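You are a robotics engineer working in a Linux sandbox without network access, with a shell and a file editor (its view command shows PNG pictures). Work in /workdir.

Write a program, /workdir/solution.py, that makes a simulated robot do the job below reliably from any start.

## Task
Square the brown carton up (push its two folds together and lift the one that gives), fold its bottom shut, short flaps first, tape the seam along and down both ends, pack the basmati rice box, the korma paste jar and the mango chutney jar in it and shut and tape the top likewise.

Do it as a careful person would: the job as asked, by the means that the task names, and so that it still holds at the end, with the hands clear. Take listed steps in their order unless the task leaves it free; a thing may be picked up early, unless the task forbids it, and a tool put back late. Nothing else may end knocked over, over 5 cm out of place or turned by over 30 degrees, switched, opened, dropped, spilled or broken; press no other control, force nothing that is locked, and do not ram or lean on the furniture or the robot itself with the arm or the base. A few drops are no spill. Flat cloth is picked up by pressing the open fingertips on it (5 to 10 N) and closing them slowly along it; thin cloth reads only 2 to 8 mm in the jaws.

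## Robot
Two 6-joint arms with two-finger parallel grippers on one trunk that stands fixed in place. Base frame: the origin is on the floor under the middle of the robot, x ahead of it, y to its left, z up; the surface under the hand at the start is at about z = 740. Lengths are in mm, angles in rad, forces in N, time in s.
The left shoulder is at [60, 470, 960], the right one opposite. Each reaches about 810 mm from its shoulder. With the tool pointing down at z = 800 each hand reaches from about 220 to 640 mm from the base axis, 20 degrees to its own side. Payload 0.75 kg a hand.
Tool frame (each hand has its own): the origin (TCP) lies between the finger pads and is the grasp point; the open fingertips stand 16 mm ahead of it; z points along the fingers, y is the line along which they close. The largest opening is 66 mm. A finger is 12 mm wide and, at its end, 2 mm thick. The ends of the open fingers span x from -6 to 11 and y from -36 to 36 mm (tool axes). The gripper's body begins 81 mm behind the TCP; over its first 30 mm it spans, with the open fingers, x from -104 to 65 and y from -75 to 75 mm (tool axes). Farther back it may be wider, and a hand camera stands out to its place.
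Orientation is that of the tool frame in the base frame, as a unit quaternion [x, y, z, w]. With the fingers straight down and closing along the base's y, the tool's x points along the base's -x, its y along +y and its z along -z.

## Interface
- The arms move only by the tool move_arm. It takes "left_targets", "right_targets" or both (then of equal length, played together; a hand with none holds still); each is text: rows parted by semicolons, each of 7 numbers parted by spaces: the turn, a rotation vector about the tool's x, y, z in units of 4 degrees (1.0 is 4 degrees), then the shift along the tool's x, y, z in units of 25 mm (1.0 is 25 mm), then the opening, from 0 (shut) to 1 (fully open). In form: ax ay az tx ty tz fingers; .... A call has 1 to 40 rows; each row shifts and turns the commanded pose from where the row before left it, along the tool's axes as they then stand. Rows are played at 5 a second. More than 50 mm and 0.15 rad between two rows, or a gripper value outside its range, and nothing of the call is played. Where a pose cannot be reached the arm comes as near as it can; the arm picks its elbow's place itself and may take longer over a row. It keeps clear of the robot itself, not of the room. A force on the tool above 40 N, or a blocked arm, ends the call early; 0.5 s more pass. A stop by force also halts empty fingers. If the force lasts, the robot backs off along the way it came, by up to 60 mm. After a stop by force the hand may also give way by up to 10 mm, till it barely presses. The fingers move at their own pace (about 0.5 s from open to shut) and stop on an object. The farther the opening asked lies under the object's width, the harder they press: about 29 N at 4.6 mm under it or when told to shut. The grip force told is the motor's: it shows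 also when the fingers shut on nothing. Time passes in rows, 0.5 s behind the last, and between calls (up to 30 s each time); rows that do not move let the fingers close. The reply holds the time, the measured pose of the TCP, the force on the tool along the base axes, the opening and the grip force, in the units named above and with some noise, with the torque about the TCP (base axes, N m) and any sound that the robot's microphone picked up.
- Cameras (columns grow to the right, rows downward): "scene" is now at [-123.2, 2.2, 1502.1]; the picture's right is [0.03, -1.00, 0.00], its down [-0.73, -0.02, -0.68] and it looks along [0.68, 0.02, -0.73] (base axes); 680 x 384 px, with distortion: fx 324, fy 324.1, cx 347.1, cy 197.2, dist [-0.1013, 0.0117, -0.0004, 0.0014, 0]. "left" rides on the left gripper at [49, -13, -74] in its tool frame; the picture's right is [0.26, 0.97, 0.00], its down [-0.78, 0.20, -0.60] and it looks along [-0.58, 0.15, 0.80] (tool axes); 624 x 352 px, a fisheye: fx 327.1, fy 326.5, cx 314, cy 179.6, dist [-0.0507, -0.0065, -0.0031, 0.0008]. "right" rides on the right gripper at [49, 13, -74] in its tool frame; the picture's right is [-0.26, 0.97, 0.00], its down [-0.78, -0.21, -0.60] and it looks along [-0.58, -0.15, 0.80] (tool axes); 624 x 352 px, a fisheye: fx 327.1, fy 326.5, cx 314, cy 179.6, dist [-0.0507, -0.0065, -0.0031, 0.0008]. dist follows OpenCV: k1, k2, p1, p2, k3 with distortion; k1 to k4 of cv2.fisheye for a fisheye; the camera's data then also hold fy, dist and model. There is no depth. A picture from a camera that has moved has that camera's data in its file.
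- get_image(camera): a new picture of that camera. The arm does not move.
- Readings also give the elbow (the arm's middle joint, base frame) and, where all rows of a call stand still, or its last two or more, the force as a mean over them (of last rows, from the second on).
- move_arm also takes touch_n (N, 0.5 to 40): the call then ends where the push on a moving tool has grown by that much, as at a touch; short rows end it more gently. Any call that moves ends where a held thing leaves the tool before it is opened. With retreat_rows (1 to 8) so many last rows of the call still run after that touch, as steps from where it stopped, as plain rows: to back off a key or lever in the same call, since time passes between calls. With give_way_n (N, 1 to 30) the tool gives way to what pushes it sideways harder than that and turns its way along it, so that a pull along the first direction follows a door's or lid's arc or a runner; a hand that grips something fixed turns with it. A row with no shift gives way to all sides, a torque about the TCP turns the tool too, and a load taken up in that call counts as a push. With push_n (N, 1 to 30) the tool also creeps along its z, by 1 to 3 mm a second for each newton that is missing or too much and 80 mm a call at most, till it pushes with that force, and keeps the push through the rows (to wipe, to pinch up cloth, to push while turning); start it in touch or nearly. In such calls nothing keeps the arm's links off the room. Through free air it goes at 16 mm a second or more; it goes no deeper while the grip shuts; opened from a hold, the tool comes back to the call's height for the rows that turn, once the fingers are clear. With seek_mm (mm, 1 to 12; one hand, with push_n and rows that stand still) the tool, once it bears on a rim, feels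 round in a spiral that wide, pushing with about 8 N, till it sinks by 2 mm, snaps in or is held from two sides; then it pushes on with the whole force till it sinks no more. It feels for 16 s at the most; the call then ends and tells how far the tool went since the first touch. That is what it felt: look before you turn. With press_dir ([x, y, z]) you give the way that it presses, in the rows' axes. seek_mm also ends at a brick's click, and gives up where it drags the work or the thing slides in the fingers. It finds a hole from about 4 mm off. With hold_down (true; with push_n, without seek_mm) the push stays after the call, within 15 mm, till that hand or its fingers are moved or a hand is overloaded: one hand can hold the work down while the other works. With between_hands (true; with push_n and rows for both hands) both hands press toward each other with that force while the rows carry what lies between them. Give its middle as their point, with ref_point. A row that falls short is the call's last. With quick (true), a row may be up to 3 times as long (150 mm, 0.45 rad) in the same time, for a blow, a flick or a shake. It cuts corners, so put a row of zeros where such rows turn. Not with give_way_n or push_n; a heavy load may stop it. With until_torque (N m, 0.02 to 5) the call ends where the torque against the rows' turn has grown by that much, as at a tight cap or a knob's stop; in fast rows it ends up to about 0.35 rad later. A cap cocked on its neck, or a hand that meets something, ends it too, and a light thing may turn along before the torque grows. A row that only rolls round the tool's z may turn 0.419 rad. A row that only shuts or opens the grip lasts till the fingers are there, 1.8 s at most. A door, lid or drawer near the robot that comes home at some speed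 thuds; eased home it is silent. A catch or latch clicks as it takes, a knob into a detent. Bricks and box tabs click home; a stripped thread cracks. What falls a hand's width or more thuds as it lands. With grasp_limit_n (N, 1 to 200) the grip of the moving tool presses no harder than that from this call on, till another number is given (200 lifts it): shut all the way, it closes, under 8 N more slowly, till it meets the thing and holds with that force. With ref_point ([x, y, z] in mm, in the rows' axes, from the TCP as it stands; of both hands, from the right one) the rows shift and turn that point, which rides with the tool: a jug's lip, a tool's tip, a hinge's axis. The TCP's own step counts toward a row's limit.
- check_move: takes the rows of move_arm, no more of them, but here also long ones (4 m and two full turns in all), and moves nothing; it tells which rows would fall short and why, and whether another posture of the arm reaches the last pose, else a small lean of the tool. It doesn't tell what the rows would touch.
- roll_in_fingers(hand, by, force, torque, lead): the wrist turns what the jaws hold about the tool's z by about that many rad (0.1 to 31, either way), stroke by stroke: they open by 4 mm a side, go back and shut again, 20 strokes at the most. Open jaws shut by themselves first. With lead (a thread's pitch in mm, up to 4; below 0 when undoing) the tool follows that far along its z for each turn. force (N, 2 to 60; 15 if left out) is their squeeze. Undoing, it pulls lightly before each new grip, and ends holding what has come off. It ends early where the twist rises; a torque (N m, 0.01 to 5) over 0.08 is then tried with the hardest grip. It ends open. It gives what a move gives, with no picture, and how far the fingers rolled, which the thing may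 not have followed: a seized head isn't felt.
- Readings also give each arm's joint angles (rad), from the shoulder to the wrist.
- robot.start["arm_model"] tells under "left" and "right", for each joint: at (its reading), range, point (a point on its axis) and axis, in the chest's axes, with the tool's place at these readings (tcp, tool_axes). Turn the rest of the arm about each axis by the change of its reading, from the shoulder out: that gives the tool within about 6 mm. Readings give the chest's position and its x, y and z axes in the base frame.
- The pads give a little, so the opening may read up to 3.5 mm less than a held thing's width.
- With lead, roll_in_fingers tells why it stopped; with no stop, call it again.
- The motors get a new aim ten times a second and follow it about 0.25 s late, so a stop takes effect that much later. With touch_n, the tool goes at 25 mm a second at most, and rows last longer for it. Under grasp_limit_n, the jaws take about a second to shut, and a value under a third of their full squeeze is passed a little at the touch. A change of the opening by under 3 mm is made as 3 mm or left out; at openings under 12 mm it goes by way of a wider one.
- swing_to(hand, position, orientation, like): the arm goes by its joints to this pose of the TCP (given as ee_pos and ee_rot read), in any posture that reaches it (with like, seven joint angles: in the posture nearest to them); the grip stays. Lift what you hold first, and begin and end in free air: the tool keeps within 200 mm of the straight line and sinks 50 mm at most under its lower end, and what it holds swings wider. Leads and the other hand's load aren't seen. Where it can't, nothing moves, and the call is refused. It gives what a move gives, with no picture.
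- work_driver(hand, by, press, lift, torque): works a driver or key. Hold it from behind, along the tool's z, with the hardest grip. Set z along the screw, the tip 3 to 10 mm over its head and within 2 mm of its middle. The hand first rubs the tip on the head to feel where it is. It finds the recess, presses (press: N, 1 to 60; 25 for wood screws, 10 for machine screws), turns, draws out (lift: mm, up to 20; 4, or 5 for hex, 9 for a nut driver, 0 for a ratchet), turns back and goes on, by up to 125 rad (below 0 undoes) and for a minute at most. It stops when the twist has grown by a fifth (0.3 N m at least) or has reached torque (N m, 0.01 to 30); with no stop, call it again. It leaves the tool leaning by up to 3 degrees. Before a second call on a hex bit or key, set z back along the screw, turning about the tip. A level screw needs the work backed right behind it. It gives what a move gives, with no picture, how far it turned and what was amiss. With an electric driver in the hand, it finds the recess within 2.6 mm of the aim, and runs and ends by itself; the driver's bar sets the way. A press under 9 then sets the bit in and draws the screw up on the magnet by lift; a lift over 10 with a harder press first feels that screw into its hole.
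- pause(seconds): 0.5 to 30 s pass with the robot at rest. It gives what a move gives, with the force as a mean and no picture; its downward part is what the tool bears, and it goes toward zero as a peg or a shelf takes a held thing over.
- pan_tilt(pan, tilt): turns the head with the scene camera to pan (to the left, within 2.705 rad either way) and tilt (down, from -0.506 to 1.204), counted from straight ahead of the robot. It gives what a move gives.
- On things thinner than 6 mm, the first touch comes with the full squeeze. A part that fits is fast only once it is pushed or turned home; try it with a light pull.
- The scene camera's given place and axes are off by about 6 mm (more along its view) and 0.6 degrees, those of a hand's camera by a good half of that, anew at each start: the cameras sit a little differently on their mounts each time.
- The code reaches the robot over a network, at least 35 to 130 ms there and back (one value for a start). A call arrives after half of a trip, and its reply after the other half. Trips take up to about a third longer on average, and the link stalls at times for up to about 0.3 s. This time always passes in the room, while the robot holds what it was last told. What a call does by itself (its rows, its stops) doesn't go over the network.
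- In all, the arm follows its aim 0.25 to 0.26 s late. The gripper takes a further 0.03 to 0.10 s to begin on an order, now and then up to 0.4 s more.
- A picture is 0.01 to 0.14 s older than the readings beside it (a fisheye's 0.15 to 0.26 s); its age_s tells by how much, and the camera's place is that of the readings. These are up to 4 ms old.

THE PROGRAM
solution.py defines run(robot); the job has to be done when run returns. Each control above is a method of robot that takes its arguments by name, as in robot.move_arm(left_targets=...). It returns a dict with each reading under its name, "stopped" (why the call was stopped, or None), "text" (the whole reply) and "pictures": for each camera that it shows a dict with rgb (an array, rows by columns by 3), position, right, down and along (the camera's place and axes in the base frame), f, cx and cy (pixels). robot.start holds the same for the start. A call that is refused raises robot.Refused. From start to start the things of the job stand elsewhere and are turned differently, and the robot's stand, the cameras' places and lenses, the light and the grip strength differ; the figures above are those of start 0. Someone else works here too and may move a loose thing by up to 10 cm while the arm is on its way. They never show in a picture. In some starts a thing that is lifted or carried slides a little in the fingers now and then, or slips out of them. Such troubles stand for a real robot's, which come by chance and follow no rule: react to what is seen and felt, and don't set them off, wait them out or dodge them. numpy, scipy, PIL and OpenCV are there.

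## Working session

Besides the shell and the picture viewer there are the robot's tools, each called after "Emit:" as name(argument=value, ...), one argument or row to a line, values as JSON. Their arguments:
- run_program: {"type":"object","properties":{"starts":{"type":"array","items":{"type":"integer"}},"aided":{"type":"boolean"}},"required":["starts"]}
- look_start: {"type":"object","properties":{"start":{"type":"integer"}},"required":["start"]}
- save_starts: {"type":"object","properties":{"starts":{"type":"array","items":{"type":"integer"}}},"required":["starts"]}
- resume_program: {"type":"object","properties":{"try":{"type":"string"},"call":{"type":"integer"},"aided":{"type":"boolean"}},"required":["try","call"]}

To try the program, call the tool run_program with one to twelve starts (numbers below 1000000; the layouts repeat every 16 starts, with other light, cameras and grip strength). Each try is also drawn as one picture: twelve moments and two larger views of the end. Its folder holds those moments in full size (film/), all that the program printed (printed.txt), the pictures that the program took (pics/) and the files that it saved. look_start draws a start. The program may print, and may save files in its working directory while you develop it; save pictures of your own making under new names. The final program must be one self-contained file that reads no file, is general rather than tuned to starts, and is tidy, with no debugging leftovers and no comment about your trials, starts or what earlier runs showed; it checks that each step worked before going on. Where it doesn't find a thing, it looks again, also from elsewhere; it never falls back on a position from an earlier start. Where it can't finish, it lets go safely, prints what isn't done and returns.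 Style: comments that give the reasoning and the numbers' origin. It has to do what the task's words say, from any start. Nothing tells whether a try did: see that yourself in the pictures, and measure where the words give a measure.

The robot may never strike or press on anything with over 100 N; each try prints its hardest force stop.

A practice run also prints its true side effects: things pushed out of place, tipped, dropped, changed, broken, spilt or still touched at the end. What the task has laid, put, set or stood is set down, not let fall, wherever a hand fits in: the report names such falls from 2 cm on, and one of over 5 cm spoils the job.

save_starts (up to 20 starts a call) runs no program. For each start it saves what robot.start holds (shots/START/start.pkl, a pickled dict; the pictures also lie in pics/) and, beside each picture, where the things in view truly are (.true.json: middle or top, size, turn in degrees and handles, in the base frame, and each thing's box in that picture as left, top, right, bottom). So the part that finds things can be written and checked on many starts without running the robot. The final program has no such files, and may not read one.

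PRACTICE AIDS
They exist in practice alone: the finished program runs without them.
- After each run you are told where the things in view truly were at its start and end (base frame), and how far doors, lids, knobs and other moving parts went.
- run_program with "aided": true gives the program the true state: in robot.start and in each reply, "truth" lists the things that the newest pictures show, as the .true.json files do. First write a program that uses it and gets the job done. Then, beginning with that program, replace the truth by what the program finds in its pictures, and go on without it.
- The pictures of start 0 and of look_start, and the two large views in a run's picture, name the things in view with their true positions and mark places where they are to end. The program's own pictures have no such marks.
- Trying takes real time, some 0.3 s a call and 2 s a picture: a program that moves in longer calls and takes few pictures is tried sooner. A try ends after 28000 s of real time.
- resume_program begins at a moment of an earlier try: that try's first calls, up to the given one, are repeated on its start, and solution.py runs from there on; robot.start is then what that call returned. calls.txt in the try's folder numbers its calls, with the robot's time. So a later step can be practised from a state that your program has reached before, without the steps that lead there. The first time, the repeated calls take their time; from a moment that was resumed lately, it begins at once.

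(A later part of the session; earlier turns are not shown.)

```bash
cd /workdir && sed -n 300,600p src/e_job.py; cat rr; cat lg
```

```text
        spin = both(lambda h, s: plain(carton.frame, carton.shear, s).axes.T
                    @ either_way(h, plain(carton.frame, carton.shear, s), twist).axes)

        def poses(frame, shear, up=0):
            def pose(h, s):
                p, axes, _ = plain(frame, shear, s)
                return within_reach(h, Pose(p + up * Z, axes @ spin[h]), axes[:, 1])
            return both(pose)

        arms.come({h: pose.gripping(0.75) for h, pose in poses(carton.frame, carton.shear, 45).items()}, height + 45)
        arms.glide(poses(carton.frame, carton.shear), step=10, rest=1)
        arms.grip({h: 0 for h in HANDS})
        if min(map(arms.width, HANDS)) < 1.5:
            raise Setback("a short flap is not in the jaws")
        return poses

    def steer(self, poses):
        """Brings the pinched carton square to its place. The pads give in twist, so the eyes have the last word."""
        aim, across = WORK, WORK.psi + 90
        for _ in range(4):
            self.arms.glide(poses(aim, across - aim.psi), step=8, spin=3, rest=1)
            frame = self.look(frame=WORK, shear=90)
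            if frame.near(WORK, 7, 2) and abs(self.carton.shear - 90.5) < 2.5:
                break
            aim = Frame(aim.c + WORK.c - frame.c, aim.psi + WORK.psi - frame.psi)
            across += WORK.psi + 90.5 - frame.psi - self.carton.shear

    def square(self):
        """Card springs back, so the corners are bent as far past square as they go."""
        poses = self.pinch_short_flaps(60)
        halfway = Frame((STANDING_AT.c + WORK.c) / 2, WORK.psi / 2)
        ways = [poses(STANDING_AT, 90), poses(STANDING_AT, 135), poses(halfway, 135 - halfway.psi)]
        self.arms.glide({h: [way[h] for way in ways[:2]] for h in HANDS}, step=12, spin=4, rest=2)
        self.arms.glide(ways[2], step=12, spin=4)
        self.steer(poses)

    def straighten(self):
        self.steer(self.pinch_short_flaps(30))
        self.arms.grip({h: 0.6 for h in HANDS})
        self.arms.leave(HANDS, HINGE[UPRIGHT] + 115)
        self.look()

    # --- flaps ---------------------------------------------------------------------------------

    # A fingertip's way round a short flap: the flap's angle, the radius, the hand's lean, the push in N.
    FOLD_IN = ((20, 64, 20, 2), (40, 62, 20, 3), (55, 60, 20, 3))
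    FOLD_DOWN = ((75, 59, 20, 1), (95, 58, 20))
    CREASE = ((120, 55, 14), (145, 50, 6), (165, 46, 0, -1), (190, 46, 0, -2))
    BACK_OUT = ((150, 46, 4), (115, 50, 12), (65, 52, 15))

    def fold_short_bottom(self):
        """The squared carton still springs back by 10 degrees, and then its short flaps jam on the long ones.

        So the left hand presses it on the table till the right flap is far enough in to keep it square.
        """
        arms, frame, high = self.arms, self.carton.frame, HINGE[BOTTOM_UP] + 120

        def way(hand, *stages, **more):
            return [on_short_flap(hand, frame, BOTTOM_UP, *stage, **more) for stage in stages]

        pinch = arms.aim["left"]
        arms.shift({"left": Z * (arms.measured("left").p[2] - 10 - pinch.p[2])}, step=6, rest=1)
        for hand in ("right", "left"):
            arms.grip({hand: 0.5})
            arms.glide({hand: arms.raised(hand, high)}, step=14)
            arms.come({hand: way(hand, (0, 64, 20), gap=24)[0]}, high)
            arms.glide({hand: way(hand, *self.FOLD_IN)}, step=7, rest=1)
        arms.glide({h: way(h, *self.FOLD_DOWN) for h in HANDS}, step=7, rest=1)
        arms.glide({h: way(h, *self.CREASE) for h in HANDS}, step=7, spin=4, rest=3)
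        arms.glide({h: way(h, *self.BACK_OUT) for h in HANDS}, step=8, spin=4)
        arms.leave(HANDS, high)
        self.look(flaps=(85, 85, 0, 0, 0, 0, 0, 0))

    def fold_long_bottom(self):
        arms, frame = self.arms, self.carton.frame
        arms.come(both(lambda h, s: on_long_flap(h, frame, BOTTOM_UP, 0, gap=30)), HINGE[BOTTOM_UP] + 115)
        arms.glide(both(lambda h, s: [on_long_flap(h, frame, BOTTOM_UP, a) for a in (0, 20, 40, 60, 75, 90, 100)]),
                   step=7, rest=5)
        arms.glide(both(lambda h, s: on_long_flap(h, frame, BOTTOM_UP, 50, up=30)), step=10)
        arms.leave(HANDS, HINGE[BOTTOM_UP] + 105)
        self.look(flaps=(90, 90, 50, 50, 0, 0, 0, 0))

    def splay(self):
        arms = self.arms
        for pair, half, drop, most, lean, camera, flaps in (
                ("u", HALF_LONG, SHORT_DROP, 78, 14, -135, (-32, -32, 0, 0)),
                ("w", HALF_SHORT, 0, 90, 18, 135, (-32, -32, -28, -28))):
            frame = self.carton.frame

            def way(*stages):
                return both(lambda h, s: [on_flap(h, frame, s * getattr(frame, pair), half, HINGE[UPRIGHT] - drop,
                                                  -angle, 54, lean, camera, gap=-gap) for angle, gap in stages])

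            arms.come({h: poses[0] for h, poses in way((0, 16)).items()}, HINGE[UPRIGHT] + 120)
            arms.glide(way(*[(angle, 5) for angle in np.linspace(15, most, 5)]), step=7, rest=3)
            arms.glide(way((most - 25, 12), (40, 12), (15, 12)), step=10)
            arms.leave(HANDS, HINGE[UPRIGHT] + 120)
            self.look(flaps=(90, 90, 90, 90, *flaps))

    def fold_top(self):
        arms, frame = self.arms, self.look()
        high = HINGE[UPRIGHT] + 120

        def short(hand, *stages, **more):
            aside = 22 * frame.w if hand == "left" else 0
            return [on_short_flap(hand, frame, UPRIGHT, *stage, aside=aside, **more) for stage in stages]

        arms.come({h: short(h, (-55, 64, 20), gap=14)[0] for h in HANDS}, high)
        arms.glide({h: short(h, (-30, 64, 20), (-5, 64, 20), *self.FOLD_IN, *self.FOLD_DOWN) for h in HANDS}, step=7, spin=4)
        arms.glide({"left": short("left", *[(100, 52, 12)] * 4), "right": short("right", *self.CREASE)},
                   step=7, spin=4, rest=3)
        arms.glide({"right": short("right", *self.BACK_OUT)}, step=8, spin=4)
        for hand in ("right", "left"):
            arms.leave([hand], high)
            arms.come({hand: on_long_flap(hand, frame, UPRIGHT, -55, gap=14)}, high)
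            arms.glide({hand: [on_long_flap(hand, frame, UPRIGHT, a) for a in (-30, -5, 20, 45, 70, 90, 102)]},
                       step=7, rest=3)
        arms.glide(both(lambda h, s: on_long_flap(h, frame, UPRIGHT, 50, up=30)), step=10)
        arms.leave(HANDS, high)
        self.look(flaps=(90, 90, 90, 90, 90, 90, 50, 50))

    # --- tape ----------------------------------------------------------------------------------

    def take_gun(self):
        arms = self.arms
        gun = self.eyes.gun()
        grip = Pose(gun.at(-13, -47, TABLE + 28), turn(Z, gun.psi + 180) @ DOWN @ turn(Y, GUN_LEAN), 0.8)
        arms.swing({"right": grip.shifted(200 * Z)})
        arms.glide({"right": grip.shifted(60 * Z)}, step=20, rest=1)
        arms.settle({"right": grip.p})
        arms.shift({"right": -60 * Z}, step=10, rest=1)
        arms.grip({"right": 0})
        if not 17 < arms.width("right") < 27:
            raise Setback("the tape gun's handle is not in the jaws")
        self.gun_rest = arms.measured("right")._replace(axes=grip.axes)
        self.roller = ROLLER
        arms.shift({"right": 200 * Z}, step=12)

    def put_gun_back(self):
        arms, rest = self.arms, self.gun_rest
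        arms.swing({"right": rest.shifted(200 * Z)}, step=25, spin=6)
        arms.glide({"right": rest.shifted(30 * Z)}, step=12, rest=1)
        arms.settle({"right": rest.p})
        arms.set_down({"right": rest.p[2]})
        arms.grip({"right": 0.8})
        self.gun_rest = None
        arms.shift({"right": 150 * Z}, step=15)
        arms.put_at("right", HOME["right"])

    def gun_pose(self, frame, u, w, z, tilt):
        nose = -Z * cos(tilt) + frame.u * sin(tilt)
        axes = tool_axes(frame.w, np.cross(frame.w, nose)) @ turn(Y, GUN_LEAN)
        return Pose(frame.at(u, w, z) - axes @ self.roller, axes)

    def roller_at(self, frame):
        pose = self.arms.measured("right")
        return frame.local(pose.p + pose.axes @ self.roller)

    def roll(self, frame, u=0, w=0, z=0, tilt=0, push=None, step=5, rest=0):
        """Shifts the roller and tilts the gun about it; with push (a force), pressing all the way."""
        aim = self.arms.aim["right"]
        axes = turn(frame.w, tilt) @ aim.axes
        goal = Pose(aim.p + (aim.axes - axes) @ self.roller + u * frame.u + w * frame.w + z * Z, axes)
        options = {} if push is None else dict(push_n=norm(push), press_dir=(aim.axes.T @ unit(push)).tolist())
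        self.arms.glide({"right": goal}, step=step, spin=3, rest=rest, **options)
        if push is not None:
            self.arms.aim["right"] = self.arms.aim["right"]._replace(p=self.arms.measured("right").p + 8 * unit(push))

    def place_roller(self, frame, u, z):
        for _ in range(2):
            self.roller = self.eyes.roller(self.roller)
            miss = vec(u, 0, z) - self.roller_at(frame)
            if norm(miss) < 3:
                break
            self.roll(frame, *miss, step=8, rest=1)

    def press_on(self, tip, outward, lean):
        arms = self.arms
        hover = fingers_at("left", tip, outward, lean, 0, grip=1)
        arms.glide({"left": hover}, step=12, spin=5, rest=1)
        arms.settle({"left": hover.p})

    def tape(self):
        arms, frame = self.arms, self.carton.frame
        top = HINGE[self.carton.stance] + 2
        shut = (90,) * 8 if self.carton.stance == UPRIGHT else (90, 90, 90, 90, 0, 0, 0, 0)

        seam = fingers_at("left", frame.at(72, 0, top + 75), frame.u, 30, 0, grip=1)
        arms.come({"left": seam}, top + 100)
        arms.settle({"left": seam.p})
        arms.shift({"left": -82 * Z}, step=8, rest=1)
        arms.grip({"left": 0.66})
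        frame = self.look(flaps=shut)

        self.take_gun()
        arms.swing({"right": self.gun_pose(frame, -175, -40, top + 20, 22)}, step=25, spin=6)
        arms.glide({"right": self.gun_pose(frame, -170, 0, top - 10, 25)}, step=12, rest=1)
        self.place_roller(frame, -165, top - 10)
        self.place_roller(frame, -150, top - 52)
        self.roll(frame, u=-88 - self.roller_at(frame)[0], rest=1)
        for _ in range(6):
            u, w, z = self.roller_at(frame)
            if z > top + 8:
                break
            self.roll(frame, w=-0.5 * w, z=min(30, top + 14 - z), step=4)
        self.roll(frame, tilt=-15)
        self.roll(frame, z=-10, push=-4 * Z, step=3)

        def along(*stops):
            for stop in stops:
                u, w, _ = self.roller_at(frame)
                self.roll(frame, u=stop - u, w=-0.7 * w, push=-3.5 * Z, step=6)

        along(-104, -45, 15)
        arms.shift({"left": 45 * Z}, step=12)
        self.press_on(frame.at(45, 52, top + 35), frame.w, 45)
        arms.shift({"left": -42 * Z}, step=8, rest=1)
        frame = self.look()
        self.roller = self.eyes.roller(self.roller)
        along(65, 112)

        self.roll(frame, z=25, rest=1)
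        self.roll(frame, u=15, tilt=-35)
        self.roll(frame, tilt=-32, rest=1)
        self.place_roller(frame, 140, top - 7)
        self.roll(frame, u=-12, push=-6 * frame.u, step=3, rest=3)
        for _ in range(4):
            self.roll(frame, z=-15, push=-6 * frame.u, step=3)
        self.roll(frame, u=30, rest=1)
        arms.heard = ""
        for _ in range(4):
            aim = arms.aim["right"]
            arms.glide({"right": Pose(aim.p + 25 * Z, turn(frame.w, 10) @ aim.axes)}, spin=3, rest=1)
        arms.put_at("right", arms.measured("right"))
        arms.glide({"right": [self.gun_pose(frame, 170, 0, top + 70, -10), self.gun_pose(frame, 60, -150, top + 80, 0)]},
                   step=18)
        arms.leave(["left"], top + 100)
        self.put_gun_back()
        self.look()

    # --- turning over --------------------------------------------------------------------------

    def tip_over(self):
        arms, frame = self.arms, self.carton.frame

        def poses(w, z, gap):
            return both(lambda h, s: fingers_at(h, frame.at(s * (HALF_LONG + CARD + gap), w, z),
                                                frame.u if s > 0 else -unit(frame.u + 0.5 * frame.w),
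                                                35, -90 if s > 0 else 180))

        w, z = TIP_AT
        hover = poses(w, z, 22)
        arms.come(hover, HINGE[BOTTOM_UP] + 60)
        arms.settle({h: pose.p for h, pose in hover.items()}, weights=(1, 1, 1), within=7)
        offset = {h: arms.aim[h].p - hover[h].p for h in HANDS}

        def through(*stages, **options):
            ways = [poses(*stage) for stage in stages]
            arms.glide({h: [way[h].shifted(offset[h]) for way in ways] for h in HANDS}, **options)

        through((w, z, -17), step=5, rest=2)
        through(*[(w + dw, z + dz, -17) for dw, dz in ((2, 15), (7, 30), (20, 50), (45, 72), (85, 90))], step=5, rest=2)
        through((w + 100, TABLE + 78 - w, -17), step=7, rest=1)
        through((w + 100, TABLE + 80 - w, 25), step=8)
        arms.leave(HANDS, TABLE + 230)
        self.look(stance=ON_SIDE, frame=Frame(frame.at(0, 40, 0), frame.psi))

    def set_upright(self):
        arms, frame = self.arms, self.carton.frame

        def pose(frame, w, z, pitch):
            p, axes, _ = pinching(frame, frame.at(0, w, z), pitch, -22)
            return within_reach("right", Pose(p, axes @ turn(Z, 180)), axes[:, 1])

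        before = pose(frame, -HALF_WALL - 105, 912, 40).gripping(1)
        arms.swing({"right": pose(frame, -HALF_WALL - 110, 1000, 45).gripping(1)})
        arms.glide({"right": before}, step=20, rest=1)
        arms.settle({"right": before.p}, weights=(1, 1, 1))
        arms.shift({"right": 48 * frame.w - 12 * Z}, step=10, rest=1)
        arms.grip({"right": 0})
        if arms.width("right") < 1.5:
            raise Setback("the top flap is not in the jaws")
        arms.glide({"right": [pose(frame, -HALF_WALL - 35, 945, 55), pose(WORK, 45, 955, 76)]}, step=10, spin=4, rest=2)
        arms.glide({"right": pose(WORK, 70, 895, 76)}, step=8, rest=1)
        arms.grip({"right": 0.6})
        arms.leave(["right"], TABLE + 220)
        self.look(stance=UPRIGHT, frame=WORK)

    STEPS = ("begin", "make_room", "fetch_all", "open_up", "stand_up", "square", "fold_short_bottom", "fold_long_bottom", "tape",
             "tip_over", "set_upright", "straighten", "splay", "pack", "fold_top", "tape")


TIP_AT = (-60, 853)
#!/bin/bash
cd /workdir; ./lg ${1:-170} | grep -v '^  File\|^Traceback\|getattr(job\|raise Setback\|self.play\|self.glide'
#!/bin/bash
# lg [width] : logs of the newest run (all its starts)
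n=$(ls /workdir/runs | sort | tail -1 | cut -c1-3)
for d in $(ls -d /workdir/runs/${n}_* | sort -V); do echo "#### $(basename $d)"; grep -v '^ *$' $d/log.txt | cut -c1-${1:-200}; done
```

View /workdir/runs/099_start2/film.png

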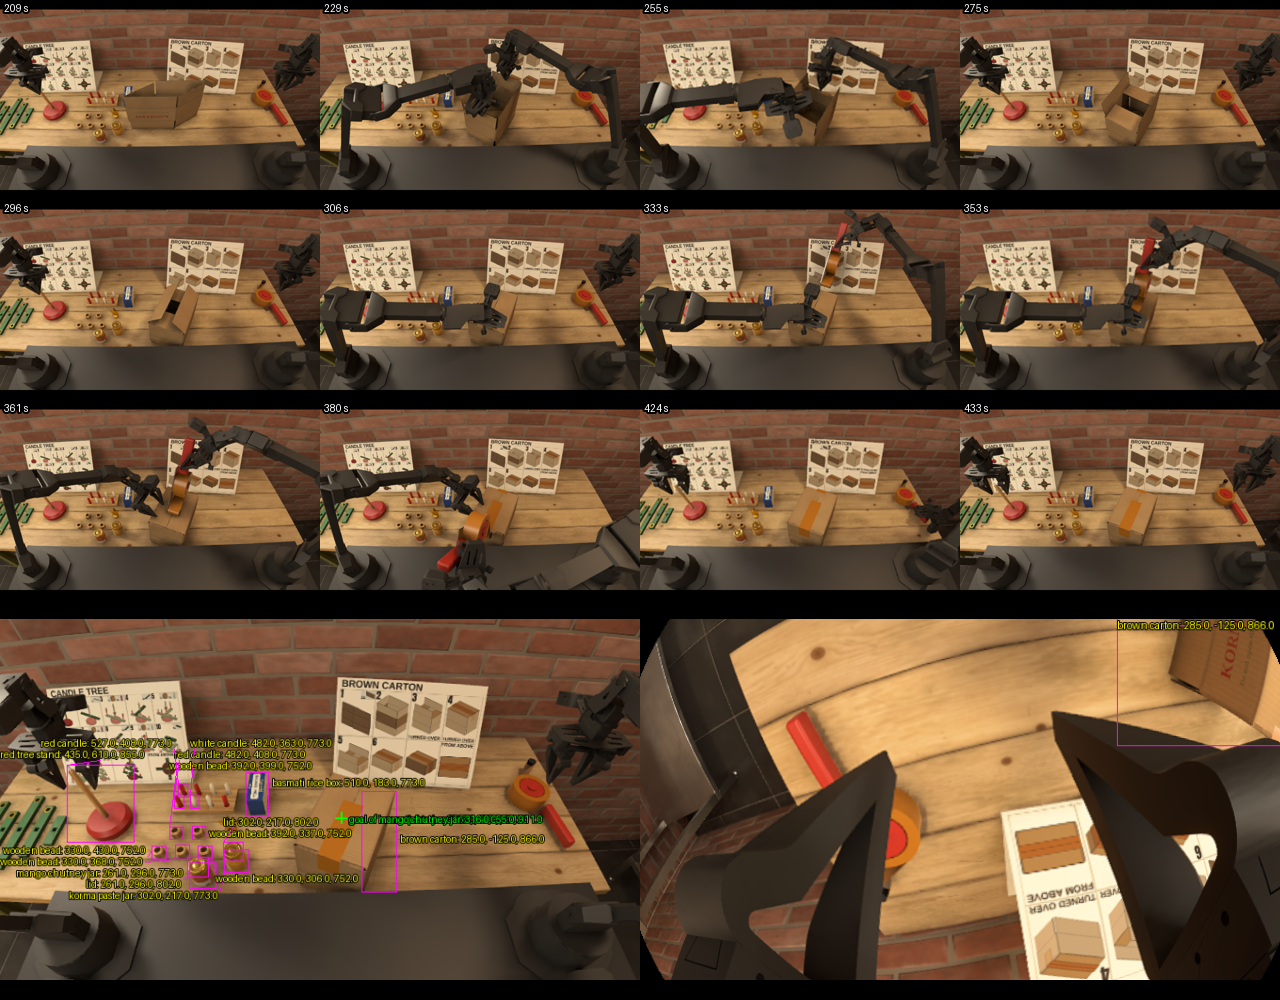

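```bash
cd /workdir && ./bld from=099@235 loud=9:1,10:1,11:1 last=12 && cat work/mont.py | head -40
```

```text
import sys,cv2,numpy as np
def mont(files,cols,scale=1,out='work/m.png',labels=True):
    ims=[]
    for f in files:
        im=cv2.imread(f) if isinstance(f,str) else f
        im=cv2.resize(im,None,fx=scale,fy=scale,interpolation=cv2.INTER_CUBIC if scale>1 else cv2.INTER_AREA)
        if labels and isinstance(f,str): cv2.putText(im,f[-28:],(4,14),0,0.45,(0,255,255),1)
        ims.append(im)
    h=max(i.shape[0] for i in ims);w=max(i.shape[1] for i in ims)
    rows=(len(ims)+cols-1)//cols
    M=np.zeros((rows*h,cols*w,3),np.uint8)
    for k,i in enumerate(ims): M[(k//cols)*h:(k//cols)*h+i.shape[0],(k%cols)*w:(k%cols)*w+i.shape[1]]=i
    cv2.imwrite(out,M)
if __name__=='__main__':
    mont(sys.argv[4:],int(sys.argv[2]),float(sys.argv[3]),sys.argv[1])
```

Emit:
resume_program(
  try="099_start2",
  call=235,
  aided=true,
)

```text
start 2: the program ran to its end; ended at 546 s after 49 calls; force stops 0; side effects: none; picture: runs/100_start2/film.png
truly, at the start (base frame, mm): brown carton middle [401.0, -248.0, 742.0], turned -102.0 degrees; basmati rice box middle [400.0, 42.0, 773.0], turned 103.0 degrees; brown carton inside top [357.0, -239.0, 818.0], turned -102.0 degrees; korma paste jar middle [312.0, 194.0, 773.0], turned 125.0 degrees; mango chutney jar middle [545.0, 93.0, 773.0], turned -130.0 degrees; lid middle [312.0, 194.0, 802.0], turned 125.0 degrees; brown carton left bottom flap middle [325.0, -196.0, 748.0], turned to 0.0 degrees (shut 90.0, open 0.0); brown carton front bottom flap middle [314.0, -229.0, 742.0], turned to 0.0 degrees (shut 90.0, open 0.0); brown carton left wall middle [408.0, -214.0, 748.0], turned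 to 2.0 degrees (shut 90.0, open 0.0); gold star middle [395.0, 245.0, 777.0], turned -90.0 degrees; brown carton back bottom flap middle [282.0, -376.0, 751.0], turned to 0.0 degrees (shut 90.0, open 0.0); lid middle [545.0, 93.0, 802.0], turned -130.0 degrees; brown carton left top flap middle [491.0, -232.0, 748.0], turned to 0.0 degrees (shut 90.0, open 0.0); brown carton front top flap middle [487.0, -267.0, 742.0], turned to 0.0 degrees (shut 90.0, open 0.0); brown carton back wall middle [369.0, -395.0, 751.0], turned to 178.0 degrees (shut 90.0, open 0.0); wooden bead middle [330.0, 306.0, 752.0], turned 90.0 degrees
truly, at the end (base frame, mm): brown carton middle [361.0, -25.0, 792.0], turned -31.0 degrees; basmati rice box middle [510.0, 184.0, 773.0], turned -179.0 degrees; brown carton inside top [322.0, -91.0, 748.0], turned -31.0 degrees; korma paste jar middle [301.0, 221.0, 773.0], turned 122.0 degrees; mango chutney jar middle [261.0, 296.0, 773.0], turned -139.0 degrees; wooden bead middle [330.0, 430.0, 752.0], turned 90.0 degrees; lid middle [261.0, 296.0, 802.0], turned -139.0 degrees; wooden bead middle [330.0, 368.0, 752.0], turned 90.0 degrees; wooden bead middle [392.0, 399.0, 752.0], turned 90.0 degrees; red candle middle [482.0, 408.0, 773.0], turned 90.0 degrees; wooden bead middle [392.0, 337.0, 752.0], turned 90.0 degrees; wooden bead middle [330.0, 306.0, 752.0], turned 90.0 degrees; brown carton back top flap middle [284.0, -159.0, 881.0], turned to -1.0 degrees (shut 90.0, open 0.0); red tree stand middle [435.0, 610.0, 855.0], turned -90.0 degrees; lid middle [301.0, 221.0, 802.0], turned 122.0 degrees; white candle middle [482.0, 363.0, 773.0], turned 90.0 degrees
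truly, parts that move: brown carton left bottom flap turns from 90 (shut) to 0 (open) degrees: 0 at the start, 0 to 152 on the way, 89.8 at the end; brown carton front bottom flap turns from 90 (shut) to 0 (open) degrees: 0 at the start, -1.7 to 90.3 on the way, 90.1 at the end; brown carton left wall turns from 90 (shut) to 0 (open) degrees: 2 at the start, 2 to 91.1 on the way, 89.6 at the end; brown carton back bottom flap turns from 90 (shut) to 0 (open) degrees: 0 at the start, -7.5 to 90.3 on the way, 90 at the end; brown carton left top flap turns from 90 (shut) to 0 (open) degrees: 0 at the start, -69.8 to 2.7 on the way, -33.8 at the end; brown carton front top flap turns from 90 (shut) to 0 (open) degrees: 0 at the start, -37.1 to 74.4 on the way, 36.9 at the end; brown carton back wall turns from 90 (shut) to 0 (open) degrees: 178 at the start, 88.9 to 178 on the way, 90.4 at the end; brown carton right bottom flap turns from 90 (shut) to 0 (open) degrees: -3 at the start, -3 to 146.2 on the way, 89.8 at the end
```

```bash
cd /workdir && ./rr 200
```

```text
#### 100_start2
== 9 tip_over @235 t=433 real 396
  [236] l [140  62 968] e[ 1  7 -9] F[0 8 0] w0.0 | r [ 334 -244  973] e[-4 -4 -4] F[-7 -4  0] w0.0 | (315,-55) 67 t0 lw=90
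  [237] l [158 -52 861] e[-1  1 -5] F[-1 -2  3] w0.0 | r [ 422 -173  864] e[ 0 -2 -2] F[2 0 4] w0.0 | (315,-55) 67 t0 lw=90
  [238] l [172 -66 858] e[-24   3  -8] F[-8 17  4] w0.0 | r [ 401 -174  852] e[ 14 -18 -14] F[19  1 -4] w0.0 | (312,-63) 68 t0 ftf=3 lw=90
  [239] l [210   7 936] e[-19  -3 -20] F[ -5 -11  -3] w0.0 | r [439 -99 948] e[ 19 -22  -8] F[ -6 -10  -1] w0.0 | (339,-28) 63 t9 lw=90
  [240] l [218  22 884] e[-17  -1  -7] F[-6  0  4] w0.0 | r [448 -85 887] e[ 21 -22  -4] F[ 7 -2  4] w0.0 | (347,-9) 64 t6 lw=90
  [241] l [196  42 879] e[  0   1 -14] F[  2 -10  -4] w0.0 | r [461 -82 885] e[-4 -2 -8] F[-15  -8   0] w0.0 | (347,4) 62 t0 lw=90
  [242] l [162 143 964] e[-2 -2 -6] F[ 2 -8  0] w0.0 | r [ 383 -157  955] e[ -2   0 -15] F[12  6  1] w0.0 | (348,4) 62 t0 lw=90
  [243] l [ 299  470 1052] e[136 325  82] F[ 1  0 -5] w0.0 | 
  [244] r [ 302 -469 1056] e[ -83 -312   86] F[7 0 3] w0.0 | 
   [245] on its side [347.5   3.1] psi 61.9 sh 90 flaps [90 90 90 90  2 -1  1  1] tilt 0 z 819 
== 10 set_upright @245 t=460 real 443
  [246] r [ 273 -142  999] e[ 1 -3 -1] F[1 0 4] w65.9 | (348,4) 62 t0 lw=90
  [247] r [ 275 -135  910] e[ 1 -1 -2] F[2 0 4] w65.9 | (347,4) 62 t0 lw=90
  [248] r [295 -96 893] e[-1 -4 -7] F[-5 -6  2] w65.9 | (347,4) 62 t0 lw=90
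  [249] r [297 -92 899] e[ 1  0 -1] F[-3 -4  5] w13.7 | (352,10) 62 t0 ftf=-8 lw=90
  [250] r [354  -1 975] e[-12  13  20] F[-9 -6 15] w4.0 | (366,40) 61 t25 ftf=-37 lw=90
  [251] r [370  28 946] e[-9 21 51] F[-13 -10  28] w16.9 | (382,67) 61 t45 ftf=19 lw=90
  [252] r [367  17 899] e[-12  10   4] F[0 3 9] w40.3 | (384,66) 61 t44 ftf=74 lw=90
  [253] r [319 -82 946] e[  1   2 -14] F[9 9 0] w40.0 | (407,88) 61 t27 ftf=37 lw=90
  [254] r [ 302 -469 1056] e[ -16 -385   96] F[7 1 3] w40.0 | 
   [255] upright [407.   87.7] psi 60.9 sh 90 flaps [90 90 90 90  1 -1 37  1] tilt 26 z 821 
== 11 straighten @255 t=481 real 474
  [256] l [242 230 954] e[-2  1  0] F[-1  1  2] w49.7 | r [427 -50 943] e[ -3  -2 -11] F[-6 -7  0] w49.0 | (407,88) 61 t27 ftf=37 lw=90
  [257] l [309 146 950] e[-2  5 -4] F[-6  7 -3] w49.7 | r [503  33 941] e[  0  -1 -13] F[-15 -15  -3] w49.0 | (402,86) 76 t0 ftf=37 lw=90
  [258] l [309 138 910] e[-2 -3  1] F[ 1 -4  7] w50.0 | r [503  31 898] e[  0  -4 -11] F[-12 -13  -1] w49.0 | (402,89) 76 t3 ftf=52 lw=90
  [259] l [310 142 908] e[ 0  1 -1] F[0 1 6] w5.0 | r [504  30 897] e[  1  -4 -12] F[-8 -9  1] w4.7 | (411,90) 73 t0 ftf=50 ltf=3 lw=90 rtf=2
  [260] l [263  18 908] e[14 12 -1] F[-3 19  8] w2.9 | r [ 445 -120  898] e[ 10 -10 -11] F[13  5  3] w2.9 | (354,-47) 64 t0 ftf=49 ltf=3 lw=90
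   [261] upright [354.5 -47.3] psi 63.8 sh 90 flaps [90 90 90 90  3 -1 49  1] tilt 0 z 792 
  [262] l [259  18 908] e[16  7 -1] F[ 6 -3 11] w2.5 | r [ 427 -136  898] e[ 11 -12 -11] F[12  5  4] w2.9 | (344,-55) 58 t0 ftf=49 ltf=2 lw=90
   [263] upright [343.8 -55.5] psi 58.4 sh 90 flaps [90 90 90 90  2 -1 49  1] tilt 0 z 792 
  [264] l [242  11 907] e[ 0  0 -2] F[ 1 -2  4] w39.6 | r [ 418 -127  898] e[  1  -3 -11] F[4 2 1] w40.0 | (342,-68) 62 t0 ftf=50 lw=90 rtf=2
  [265] l [200 113 951] e[-2  0 -9] F[  4 -11   1] w39.6 | r [ 339 -199  950] e[  1   2 -10] F[8 8 1] w40.0 | (337,-70) 62 t0 ftf=37 lw=90
  [266] l [ 302  469 1056] e[100 356  96] F[ 7 -1  3] w39.6 | 
  [267] r [ 302 -469 1057] e[ -36 -268   97] F[7 1 3] w40.0 | 
   [268] upright [336.5 -70. ] psi 62.1 sh 90 flaps [90 90 90 90  1  2 37  1] tilt 1 z 793 
== 12 splay @268 t=504 real 522
   [276] upright [332. -66.] psi 61.8 sh 90 flaps [ 90  90  90  90 -35 -35  37   1] tilt 1 z 793 
   [284] upright [322.5 -91.3] psi 59.3 sh 90 flaps [ 90  90  90  90 -34 -35  37  -1] tilt 0 z 792 
== done @ 284 real 578
```

View /workdir/runs/100_start2/film.png

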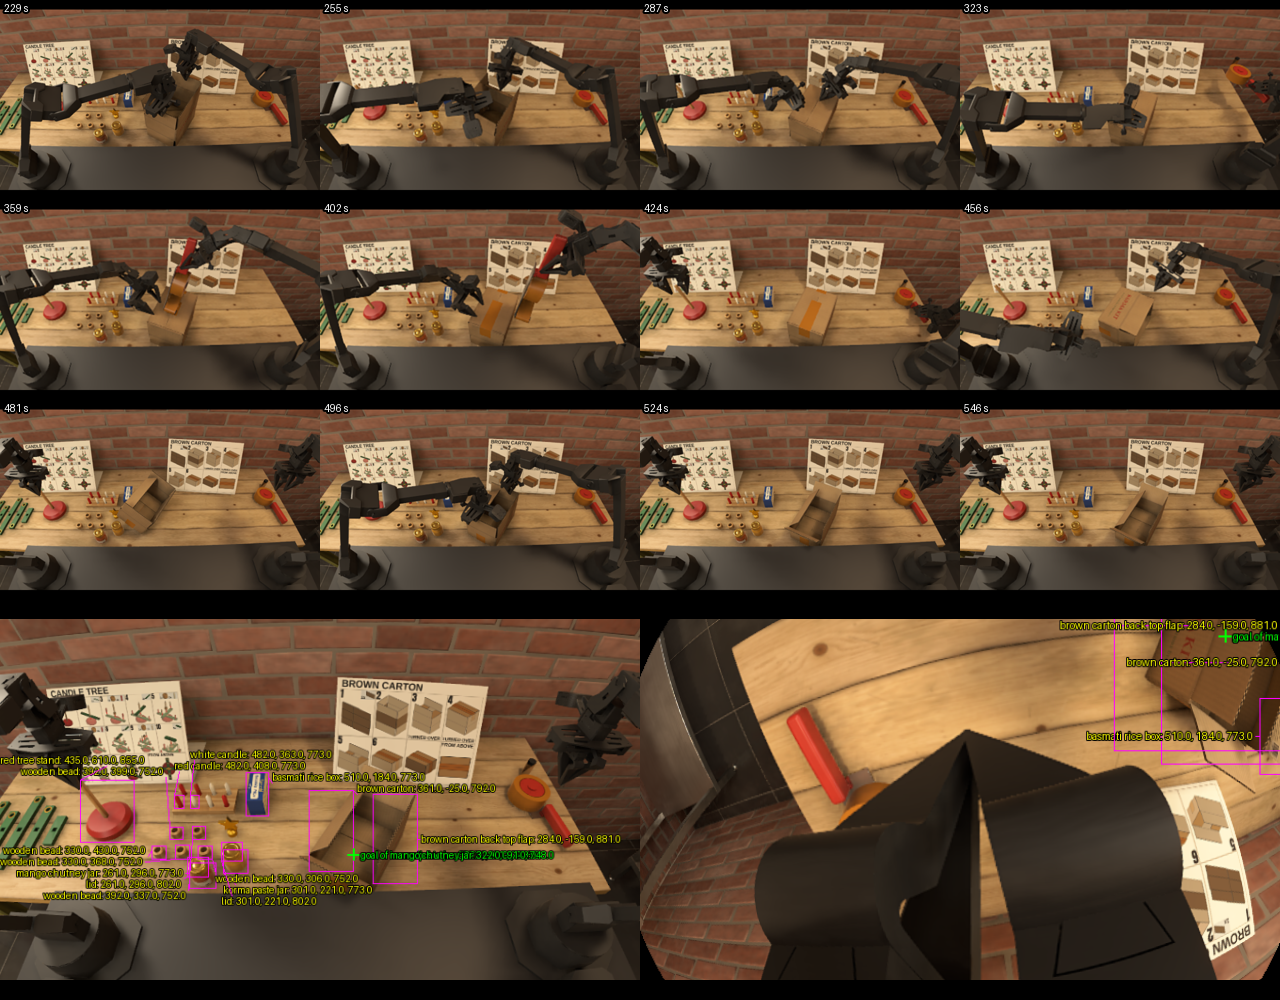

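```bash
cd /workdir && grep -n "^def \|^class " dev/steps.py | head -80
```

```text
2:class Frame:
6:def tframe(b,near=45):
12:def look(b,tag=''):
14:def pick_twist(h,p,R,want,flip=False):
16:def gotos(b,floor=800,flip={},**goals):
19:def easy(h,p,R,axis=None,L=578):
27:def both(f): return {h:f(h,SIDE[h]) for h in HANDS}
28:def square(b,W):
40:def short_pose(b,F,h,zh,a,out=0,up=0,r=58):
43:def fold_short(b,F,zh,top=125):
48:def crease(b,F,h,zh):
55:def long_pose(F,h,zh,a,out=0,up=0,r=60,u0=10):
59:def fold_long(b,F,zh):
65:def leaning(d,deg,y=None):
70:def gun_pose(F,u,z,phi,w=0,sag=0):
73:def true_roller(b,F):
77:def calib(b,F):
79:def gun_true(b,F):
85:def settle(b,h,goal=None,tol=2.5,tries=3,mask=None,gain=1.0):
92:def roller(b,F): return (b.pos('right')+b.ori('right')@RO-F.c)@np.column_stack([F.u,F.w,Z])
93:def hold_seam(b,F,zt):
97:def take_gun(b,F):
102:class Roll:
114:def hold_side(b,F,zt):
118:def nudge(b,F,du=0,dw=0,dz=0,dphi=0,push=None,step=5,hold=0,yaw=0,N=4,turn=3):
123:def place(b,F,u,z,tries=2):
127:def tape1(b,F,zt):
139:def tape2(b,F,zt):
152:def replace(b,W,zh):
163:def poke_pose(F,h,zh,u,z,lean):
166:def fold_short2(b,F,zh):
170:def fold_short2(b,F,zh):
179:def flip_pose(F,h,z,lean,th,gap=0,g=0):
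183:def put_gun(b):
187:def tilt_of(b):
190:def flip(b,F):
203:def pinch_pose(F,w,z,pitch,beta=-30,u=0,flip=False):
206:def splay_pose(F,h,d,half,zh,a,r=56,inn=0,up=0,lean=12):
209:def steer(b,W,zh):
220:def poke(F,h,d,zh,x,z,lean,tw=45,side=0):
223:def splay(b,F,d,half,zh,top,tw,lean=14):
230:def pick(b,name,R,z=797):
235:def put(b,name,p,R,floor=747,zg=797):
241:def arc(half,a,r,lean): return half-r*sd(a)+6*cd(a),r*cd(a)+6*sd(a),lean
242:def close_top(b,F):
```

```bash
cd /workdir && sed -n 176,228p dev/steps.py; ls dev work | head -150; grep -ln "pinch_pose" runs/*/solution.py 2>/dev/null | head; ls runs/060* | head
```

```text
        go(arc(*k),2 if k[0]==190 else 0)
        if k[0] in (45,95,145,190): b.pic('scene'); b.show(k); print('      ',tframe(b))
    for k in (arc(150,46,4),arc(115,50,12),(65,30,15),(75,95,15)): go(k)
def flip_pose(F,h,z,lean,th,gap=0,g=0):
    s=SIDE[h]; R=rot(F.w,-th-(20 if s<0 else 0))@frame(-s*F.w,s*F.u)
    R=R@rot(Y,lean*np.sign(R[2,0])*-1)
    return tcp(F.at(0,s*(78.5+gap),z),R),R,g
def put_gun(b):
    p,R=b.mem['gun']; jmove(b,'right',ik('right',p+200*Z,R)[0],pts=GUNPTS,hold=1,floor=790)
    b.move(right=(p+30*Z,),step=12,hold=1); settle(b,'right',mask=Z); rel(b,'right',-28*Z,step=5,hold=1); b.show('gun down',['right'])
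    b.move(right=(None,None,.8),hold=3); rel(b,'right',80*Z,step=12)
def tilt_of(b):
    T=b.T; d=np.array(T['inside']['top']); c=(np.array(T['left wall']['centre'])+T['right wall']['centre'])/2; e=np.array(T['left wall']['centre'])-T['right wall']['centre']
    print('      mid',c,'up',unit(d-c).round(2)*100,'u',unit(e).round(2)*100,'fresh' if {'inside','left wall','right wall'}<=set(b.fresh) else b.fresh)
def flip(b,F):
    P=lambda *a:both(lambda h,s:flip_pose(F,h,*a))
    b.move(right=(None,None,0)); swing(b,'right',*flip_pose(F,'right',960,15,0,50)[:2],True); gotos(b,left=flip_pose(F,'left',985,25,0,40)); b.move(**P(860,25,0,25),step=15,hold=1)
    for h in HANDS: settle(b,h,flip_pose(F,h,852,25,0,15)[0])
    off={h:b.cmd[h][0]-flip_pose(F,h,852,25,0,15)[0] for h in HANDS}; print(off,b.n)
    def go(*a,**k):
        G=P(*a); b.move(**{h:(G[h][0]+off[h],*G[h][1:]) for h in HANDS},**k); b.pic('scene'); b.show(a,ang=False); tilt_of(b)
    sq=dict(push_n=9,between_hands=True)
    go(852,25,0,-5,step=5,hold=10,**sq)
    go(900,25,0,-5,step=5,**sq); go(945,0,0,-5,turn=3,**sq)
    for th in (60,120,180): go(945,0,th,-5,turn=6,**sq)
    go(860,28,180,-5,step=8,turn=3,**sq); go(800,28,180,-5,step=5,hold=2,**sq)
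    go(804,28,180,50,step=8); go(950,28,180,80,step=15)
def pinch_pose(F,w,z,pitch,beta=-30,u=0,flip=False):
    a=F.w*cd(pitch)-Z*sd(pitch); R=frame(a,np.cross(F.u,a))@rot(Y,beta)
    return F.at(u,w,z),R@rot(Z,180) if flip else R
def splay_pose(F,h,d,half,zh,a,r=56,inn=0,up=0,lean=12):
    s=SIDE[h]; R=leaning(s*d,lean); p=tcp(F.c+s*d*(half+r*sd(a)-(5+inn)*cd(a))+Z*(zh+r*cd(a)+(5+inn)*sd(a)+up),R)
    return p,R
def steer(b,W,zh):
    F=look(b,'steer'); z=zh+62; tw={}
    def pose(F,h,s,up,g):
        p=F.at(110*s,0,z+up); R=frame(-Z,F.u)
        if h not in tw: tw[h]=min((0,180),key=lambda t:abs(ik(h,*easy(h,p,R@rot(Z,t)))[0][5]-30))
        return (*easy(h,p,R@rot(Z,tw[h]),F.u,588),g)
    gotos(b,**both(lambda h,s:pose(F,h,s,50,.6))); b.move(**both(lambda h,s:pose(F,h,s,0,.6)),step=10,hold=1)
    b.move(**both(lambda h,s:(None,None,0)),hold=4); G=F; b.show('pinched')
    for _ in range(2):
        F=look(b,'pinched'); G=Frame(G.c+W.c-F.c,G.psi+W.psi-F.psi); b.move(**both(lambda h,s:pose(G,h,s,0,0)),step=8,turn=3,hold=1)
    b.move(**both(lambda h,s:(None,None,.6)),hold=3); b.move(**both(lambda h,s:pose(G,h,s,50,.6)),step=12,hold=1)
def poke(F,h,d,zh,x,z,lean,tw=45,side=0):
    s=SIDE[h]; t=np.cross(d,Z); R=rot(t,-s*lean)@frame(-Z,np.cross(-Z,rot(Z,tw)@(-s*d)))
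    return (*easy(h,tcp(F.c+s*x*d+side*t+Z*(zh+z),R),R,L=588),0)
def splay(b,F,d,half,zh,top,tw,lean=14):
    def P(a,inn=5,up=0,r=54): return both(lambda h,s:poke(F,h,d,zh,half+r*sd(a)-inn*cd(a),r*cd(a)+inn*sd(a)+up,lean,tw[h]))
    b.move(**both(lambda h,s:(b.cmd[h][0]+s*60*Y,))); gotos(b,**P(0,-50,60)); b.move(**P(0,16,50)); b.move(**P(0,16),step=12,hold=1); b.pic('scene'); b.show('in')
    for a in np.linspace(15,top,5): b.move(**P(a),step=8,hold=int(a==top))
    b.pic('scene'); b.show(a); print('     ',tframe(b))
    for a in (top-25,40): b.move(**P(a,12),step=10)
dev:
e.py
geo.py
lib.py
lib0.py
over.py
steps.py
x1.py
x_open.py

work:
cm.py
crop.py
dry.py
dry2.py
ks.py
lay.py
lay2.py
m.png
m2.png
m3.png
mont.py
sheet.py
t.py
u.py
runs/072_start10/solution.py
runs/073_start10/solution.py
runs/074_start10/solution.py
runs/075_start10/solution.py
runs/076_start10/solution.py
runs/077_start10/solution.py
runs/078_start10/solution.py
runs/079_start10/solution.py
runs/080_start10/solution.py
runs/081_start10/solution.py
calls.txt
film
film.png
log.txt
p
pics
printed.txt
solution.py
state
```

```bash
cd /workdir && for r in 070 071 072 073 074; do echo "=== $r"; d=$(ls -d runs/${r}_*); awk '/^def s[0-9a-z_]*\(|^def step|^def main|^STEPS|^def e/{f=1} f' $d/solution.py | tail -32 | cut -c1-230; done 2>/dev/null | head -120; cat dev/e.py | cut -c1-250
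```

```text
=== 070
    R=R@rot(Y,lean*np.sign(R[2,0])*-1)
    return tcp(F.at(0,s*(78.5+gap),z),R),R,g
def put_gun(b):
    p,R=b.mem['gun']; jmove(b,'right',ik('right',p+200*Z,R)[0],pts=GUNPTS,hold=1,floor=790)
    b.move(right=(p+30*Z,),step=12,hold=1); settle(b,'right',mask=Z); rel(b,'right',-28*Z,step=5,hold=1); b.show('gun down',['right'])
    b.move(right=(None,None,.8),hold=3); rel(b,'right',80*Z,step=12)
def tilt_of(b):
    T=b.T; d=np.array(T['inside']['top']); c=(np.array(T['left wall']['centre'])+T['right wall']['centre'])/2; e=np.array(T['left wall']['centre'])-T['right wall']['centre']
    print('      mid',c,'up',unit(d-c).round(2)*100,'u',unit(e).round(2)*100,'fresh' if {'inside','left wall','right wall'}<=set(b.fresh) else b.fresh)
def flip(b,F):
    P=lambda *a:both(lambda h,s:flip_pose(F,h,*a))
    b.move(right=(None,None,0)); swing(b,'right',*flip_pose(F,'right',960,15,0,50)[:2],True); gotos(b,left=flip_pose(F,'left',985,25,0,40)); b.move(**P(860,25,0,25),step=15,hold=1)
    for h in HANDS: settle(b,h,flip_pose(F,h,852,25,0,15)[0])
    off={h:b.cmd[h][0]-flip_pose(F,h,852,25,0,15)[0] for h in HANDS}; print(off,b.n)
    def go(*a,**k):
        G=P(*a); b.move(**{h:(G[h][0]+off[h],*G[h][1:]) for h in HANDS},**k); b.pic('scene'); b.show(a,ang=False); tilt_of(b)
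    sq=dict(push_n=9,between_hands=True)
    go(852,25,0,-5,step=5,hold=10,**sq)
    go(900,25,0,-5,step=5,**sq); go(945,0,0,-5,turn=3,**sq)
    for th in (60,120,180): go(945,0,th,-5,turn=6,**sq)
    go(860,28,180,-5,step=8,turn=3,**sq); go(800,28,180,-5,step=5,hold=2,**sq)
    go(804,28,180,50,step=8); go(950,28,180,80,step=15)
def run(robot):
    b=Bot(robot); zt=919; F=look(b)
    flip(b,F); F=look(b,'flipped')
_run=run
def run(robot):
    import sys,traceback
    old=sys.stdout; sys.stdout=open('log.txt','w',buffering=1)
    try: _run(robot)
    except Exception: traceback.print_exc(file=sys.stdout)
    sys.stdout=old
=== 071
    off={h:b.cmd[h][0]-flip_pose(F,h,852,25,0,15)[0] for h in HANDS}; print(off,b.n)
    def go(*a,**k):
        G=P(*a); b.move(**{h:(G[h][0]+off[h],*G[h][1:]) for h in HANDS},**k); b.pic('scene'); b.show(a,ang=False); tilt_of(b)
    sq=dict(push_n=9,between_hands=True)
    go(852,25,0,-5,step=5,hold=10,**sq)
    go(900,25,0,-5,step=5,**sq); go(945,0,0,-5,turn=3,**sq)
    for th in (60,120,180): go(945,0,th,-5,turn=6,**sq)
    go(860,28,180,-5,step=8,turn=3,**sq); go(800,28,180,-5,step=5,hold=2,**sq)
    go(804,28,180,50,step=8); go(950,28,180,80,step=15)
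def flip(b,F,g=.3,sq=-13,z0=848):
    P=lambda *a:both(lambda h,s:flip_pose(F,h,*a,g))
    swing(b,'right',*flip_pose(F,'right',960,15,0,50)[:2],True); gotos(b,left=flip_pose(F,'left',985,25,0,40,g)); b.move(**P(z0+8,25,0,25),step=15,hold=1)
    for h in HANDS: settle(b,h,flip_pose(F,h,z0,25,0,15)[0])
    off={h:b.cmd[h][0]-flip_pose(F,h,z0,25,0,15)[0] for h in HANDS}; print(off,b.n)
    def go(*a,**k):
        G=P(*a); b.move(**{h:(G[h][0]+off[h],*G[h][1:]) for h in HANDS},**k); b.pic('scene'); b.show(a,ang=False); tilt_of(b)
        print('        tips',[((b.pos(h)+16*b.ori(h)[:,2]-F.c)@np.column_stack([F.u,F.w,Z])) for h in HANDS],[b.force(h)@F.w for h in HANDS])
    go(z0,25,0,sq,step=5,hold=2)
    go(z0+25,15,0,sq,step=5,turn=3); go(910,0,0,sq,turn=3)
    for th in (60,120,180): go(910,0,th,sq,turn=6)
    go(850,25,180,sq,step=8,turn=3); go(806,25,180,sq,step=5,hold=2)
    go(810,25,180,40,step=8); go(950,28,180,80,step=15)
def run(robot):
    b=Bot(robot); zt=919; F=look(b)
    flip(b,F); F=look(b,'flipped')
_run=run
def run(robot):
    import sys,traceback
    old=sys.stdout; sys.stdout=open('log.txt','w',buffering=1)
    try: _run(robot)
    except Exception: traceback.print_exc(file=sys.stdout)
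    sys.stdout=old
=== 072
    go(852,25,0,-5,step=5,hold=10,**sq)
    go(900,25,0,-5,step=5,**sq); go(945,0,0,-5,turn=3,**sq)
    for th in (60,120,180): go(945,0,th,-5,turn=6,**sq)
    go(860,28,180,-5,step=8,turn=3,**sq); go(800,28,180,-5,step=5,hold=2,**sq)
    go(804,28,180,50,step=8); go(950,28,180,80,step=15)
def end_pose(F,h,w,z,gap,lean=35):
    s=SIDE[h]; d=unit(s*F.u+(0 if s>0 else -.5*F.w)); R=leaning(d,lean)@rot(Z,-90 if s>0 else 0); p=tcp(F.at(s*(113.5+gap),w,z),R)
    return p,R,0
def tumble(b,F,sq=-17,z0=843,w0=-52):
    P=lambda *a:both(lambda h,s:end_pose(F,h,*a))
    gotos(b,**P(w0,955,35)); b.move(**P(w0,z0,22),step=15,hold=1)
    for h in HANDS: settle(b,h,end_pose(F,h,w0,z0,15)[0])
    off={h:b.cmd[h][0]-end_pose(F,h,w0,z0,15)[0] for h in HANDS}; print(off,b.n)
    def go(*a,**k):
        G=P(*a); b.move(**{h:(G[h][0]+off[h],*G[h][1:]) for h in HANDS},**k); b.pic('scene'); b.show(a); tilt_of(b)
        print('        tips',[((b.pos(h)+16*b.ori(h)[:,2]-F.c)@np.column_stack([F.u,F.w,Z])) for h in HANDS],[round(b.force(h)@F.u) for h in HANDS])
    go(w0,z0,sq,step=5,hold=2)
    for w,z in ((-50,15),(-45,30),(-35,50),(-15,75),(15,100)): go(w,z0+z,sq,step=5)
    go(20,885,sq,step=8); go(20,868,sq,step=5,hold=1)
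    go(20,872,25,step=8); go(0,960,35,step=15)
def pinch_pose(F,w,z,pitch,u=0):
    a=F.w*cd(pitch)-Z*sd(pitch); return F.at(u,w,z),frame(a,np.cross(F.u,a))
def run(robot):
    b=Bot(robot); zt=919; F=look(b)
    tumble(b,F); brief(b,'front top flap','back top flap')
_run=run
def run(robot):
    import sys,traceback
    old=sys.stdout; sys.stdout=open('log.txt','w',buffering=1)
    try: _run(robot)
    except Exception: traceback.print_exc(file=sys.stdout)
    sys.stdout=old
=== 073
    b.pic('scene'); f=b.T['front top flap']; piv=np.array(f['pivot']); w=unit((piv-f['centre'])*[1,1,0]); F=Frame(piv,np.degrees(np.arctan2(w[1],w[0])))
    P=lambda G,*a:pinch_pose(G,*a,beta=-22,flip=True)
    b.move(left=(b.cmd['left'][0]+V(40,120,40),)); rel(b,'right',[0,-30,30])
    gotos(b,right=(*P(F,-110,985,45),1)); b.move(right=P(F,-105,912,40),hold=1); settle(b,'right'); b.show('before',['right'])
    rel(b,'right',48*F.w-12*Z,step=10,hold=1); b.move(right=(None,None,0),hold=4); b.pic('scene'); b.show('pinched',['right']); tilt_of(b)
    M=Frame((F.c+W.c)/2,(F.psi+W.psi)/2)
    for G,a in ((F,(-35,945,55)),(W,(50,950,80)),(W,(76,935,86)),(W,(76,900,86))):
        b.move(right=P(G,*a),step=12,turn=4,hold=1); b.pic('scene'); b.show(a,['right']); tilt_of(b)
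    b.move(right=(None,None,.6),hold=3); b.move(right=easy('right',b.cmd['right'][0]+55*Z,b.cmd['right'][1]),step=12)
def splay(b,F,d,half,zh,lean=12,top=85):
    def P(*a,**k):
        def f(h,s):
            p,R=splay_pose(F,h,d,half,zh,*a,lean=lean,**k); R=R@rot(Z,tw[h]); return (*easy(h,p,R,L=588),0)
        return both(f)
    tw={h:min((0,180),key=lambda t:abs(ik(h,*easy(h,splay_pose(F,h,d,half,zh,0)[0],splay_pose(F,h,d,half,zh,0)[1]@rot(Z,t)))[0][5])) for h in HANDS}; print(tw)
    gotos(b,**P(0,inn=15,up=50)); b.move(**P(0,inn=15),step=12,hold=1); b.pic('scene'); b.show('in')
    for a in (15,35,55,75,top,top+12):
        b.move(**P(a),step=8,hold=int(a>top))
        if a>50: b.pic('scene'); b.show(a); print('     ',tframe(b))
    for a in (70,40): b.move(**P(a,inn=10),step=10)
def run(robot):
    b=Bot(robot); rng=np.random.default_rng(1); L=[]
    b.head(-0.08,0.9)
    gotos(b,left=(V(330,230,1020),DOWN,0),right=(V(330,-330,1020),DOWN,0)); sync(b,'left',*b.cmd['left'][:2]); sync(b,'right',*b.cmd['right'][:2])
    for i in range(36):
        G={}
        for h in HANDS:
            s=SIDE[h]
            while True:
                big=i%3==0
                p=V(rng.uniform(280,450),s*rng.uniform(130,350),rng.uniform(900,1020)) if big else b.cmd[h][0]+rng.normal(0,[25,8][i%3-1],3)
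                R=Rot.from_rotvec(rng.normal(0,.3,3)*[1,1,2]).as_matrix()@DOWN if big else b.cmd[h][1]
                q=ik(h,p,R)
                if q is not None and q[0][2]>45 and abs(q[0][3])<60 and abs(q[0][5])<150 and 30<q[0][4]<118 and p[2]>890 and p[0]<470 and s*p[1]>125: break
            G[h]=(p,R)
        q0={h:qnow(b,h) for h in HANDS}; gotos(b,**G)
        for h in HANDS:
            j=np.degrees(b.last[h+'_joint angles']); s=-SIDE[h]
            L.append((h,q0[h],qnow(b,h),V(s*j[0],j[1],j[3],s*j[4],j[5],s*j[6]),b.force(h),b.pos(h)-b.cmd[h][0]))
    pickle.dump(L,open('fr.pkl','wb'))
    for l,r in (((330,40,900),(360,-220,800)),((280,20,880),(450,-230,900)),((400,60,900),(280,-200,900))):
        gotos(b,left=(V(*l),rot(X,-15)@DOWN,0),right=(V(*r),rot(X,15)@DOWN,0)); b.pic('scene')
        b.move(left=(None,None,1),right=(None,None,1),hold=3); b.pic('scene')
```

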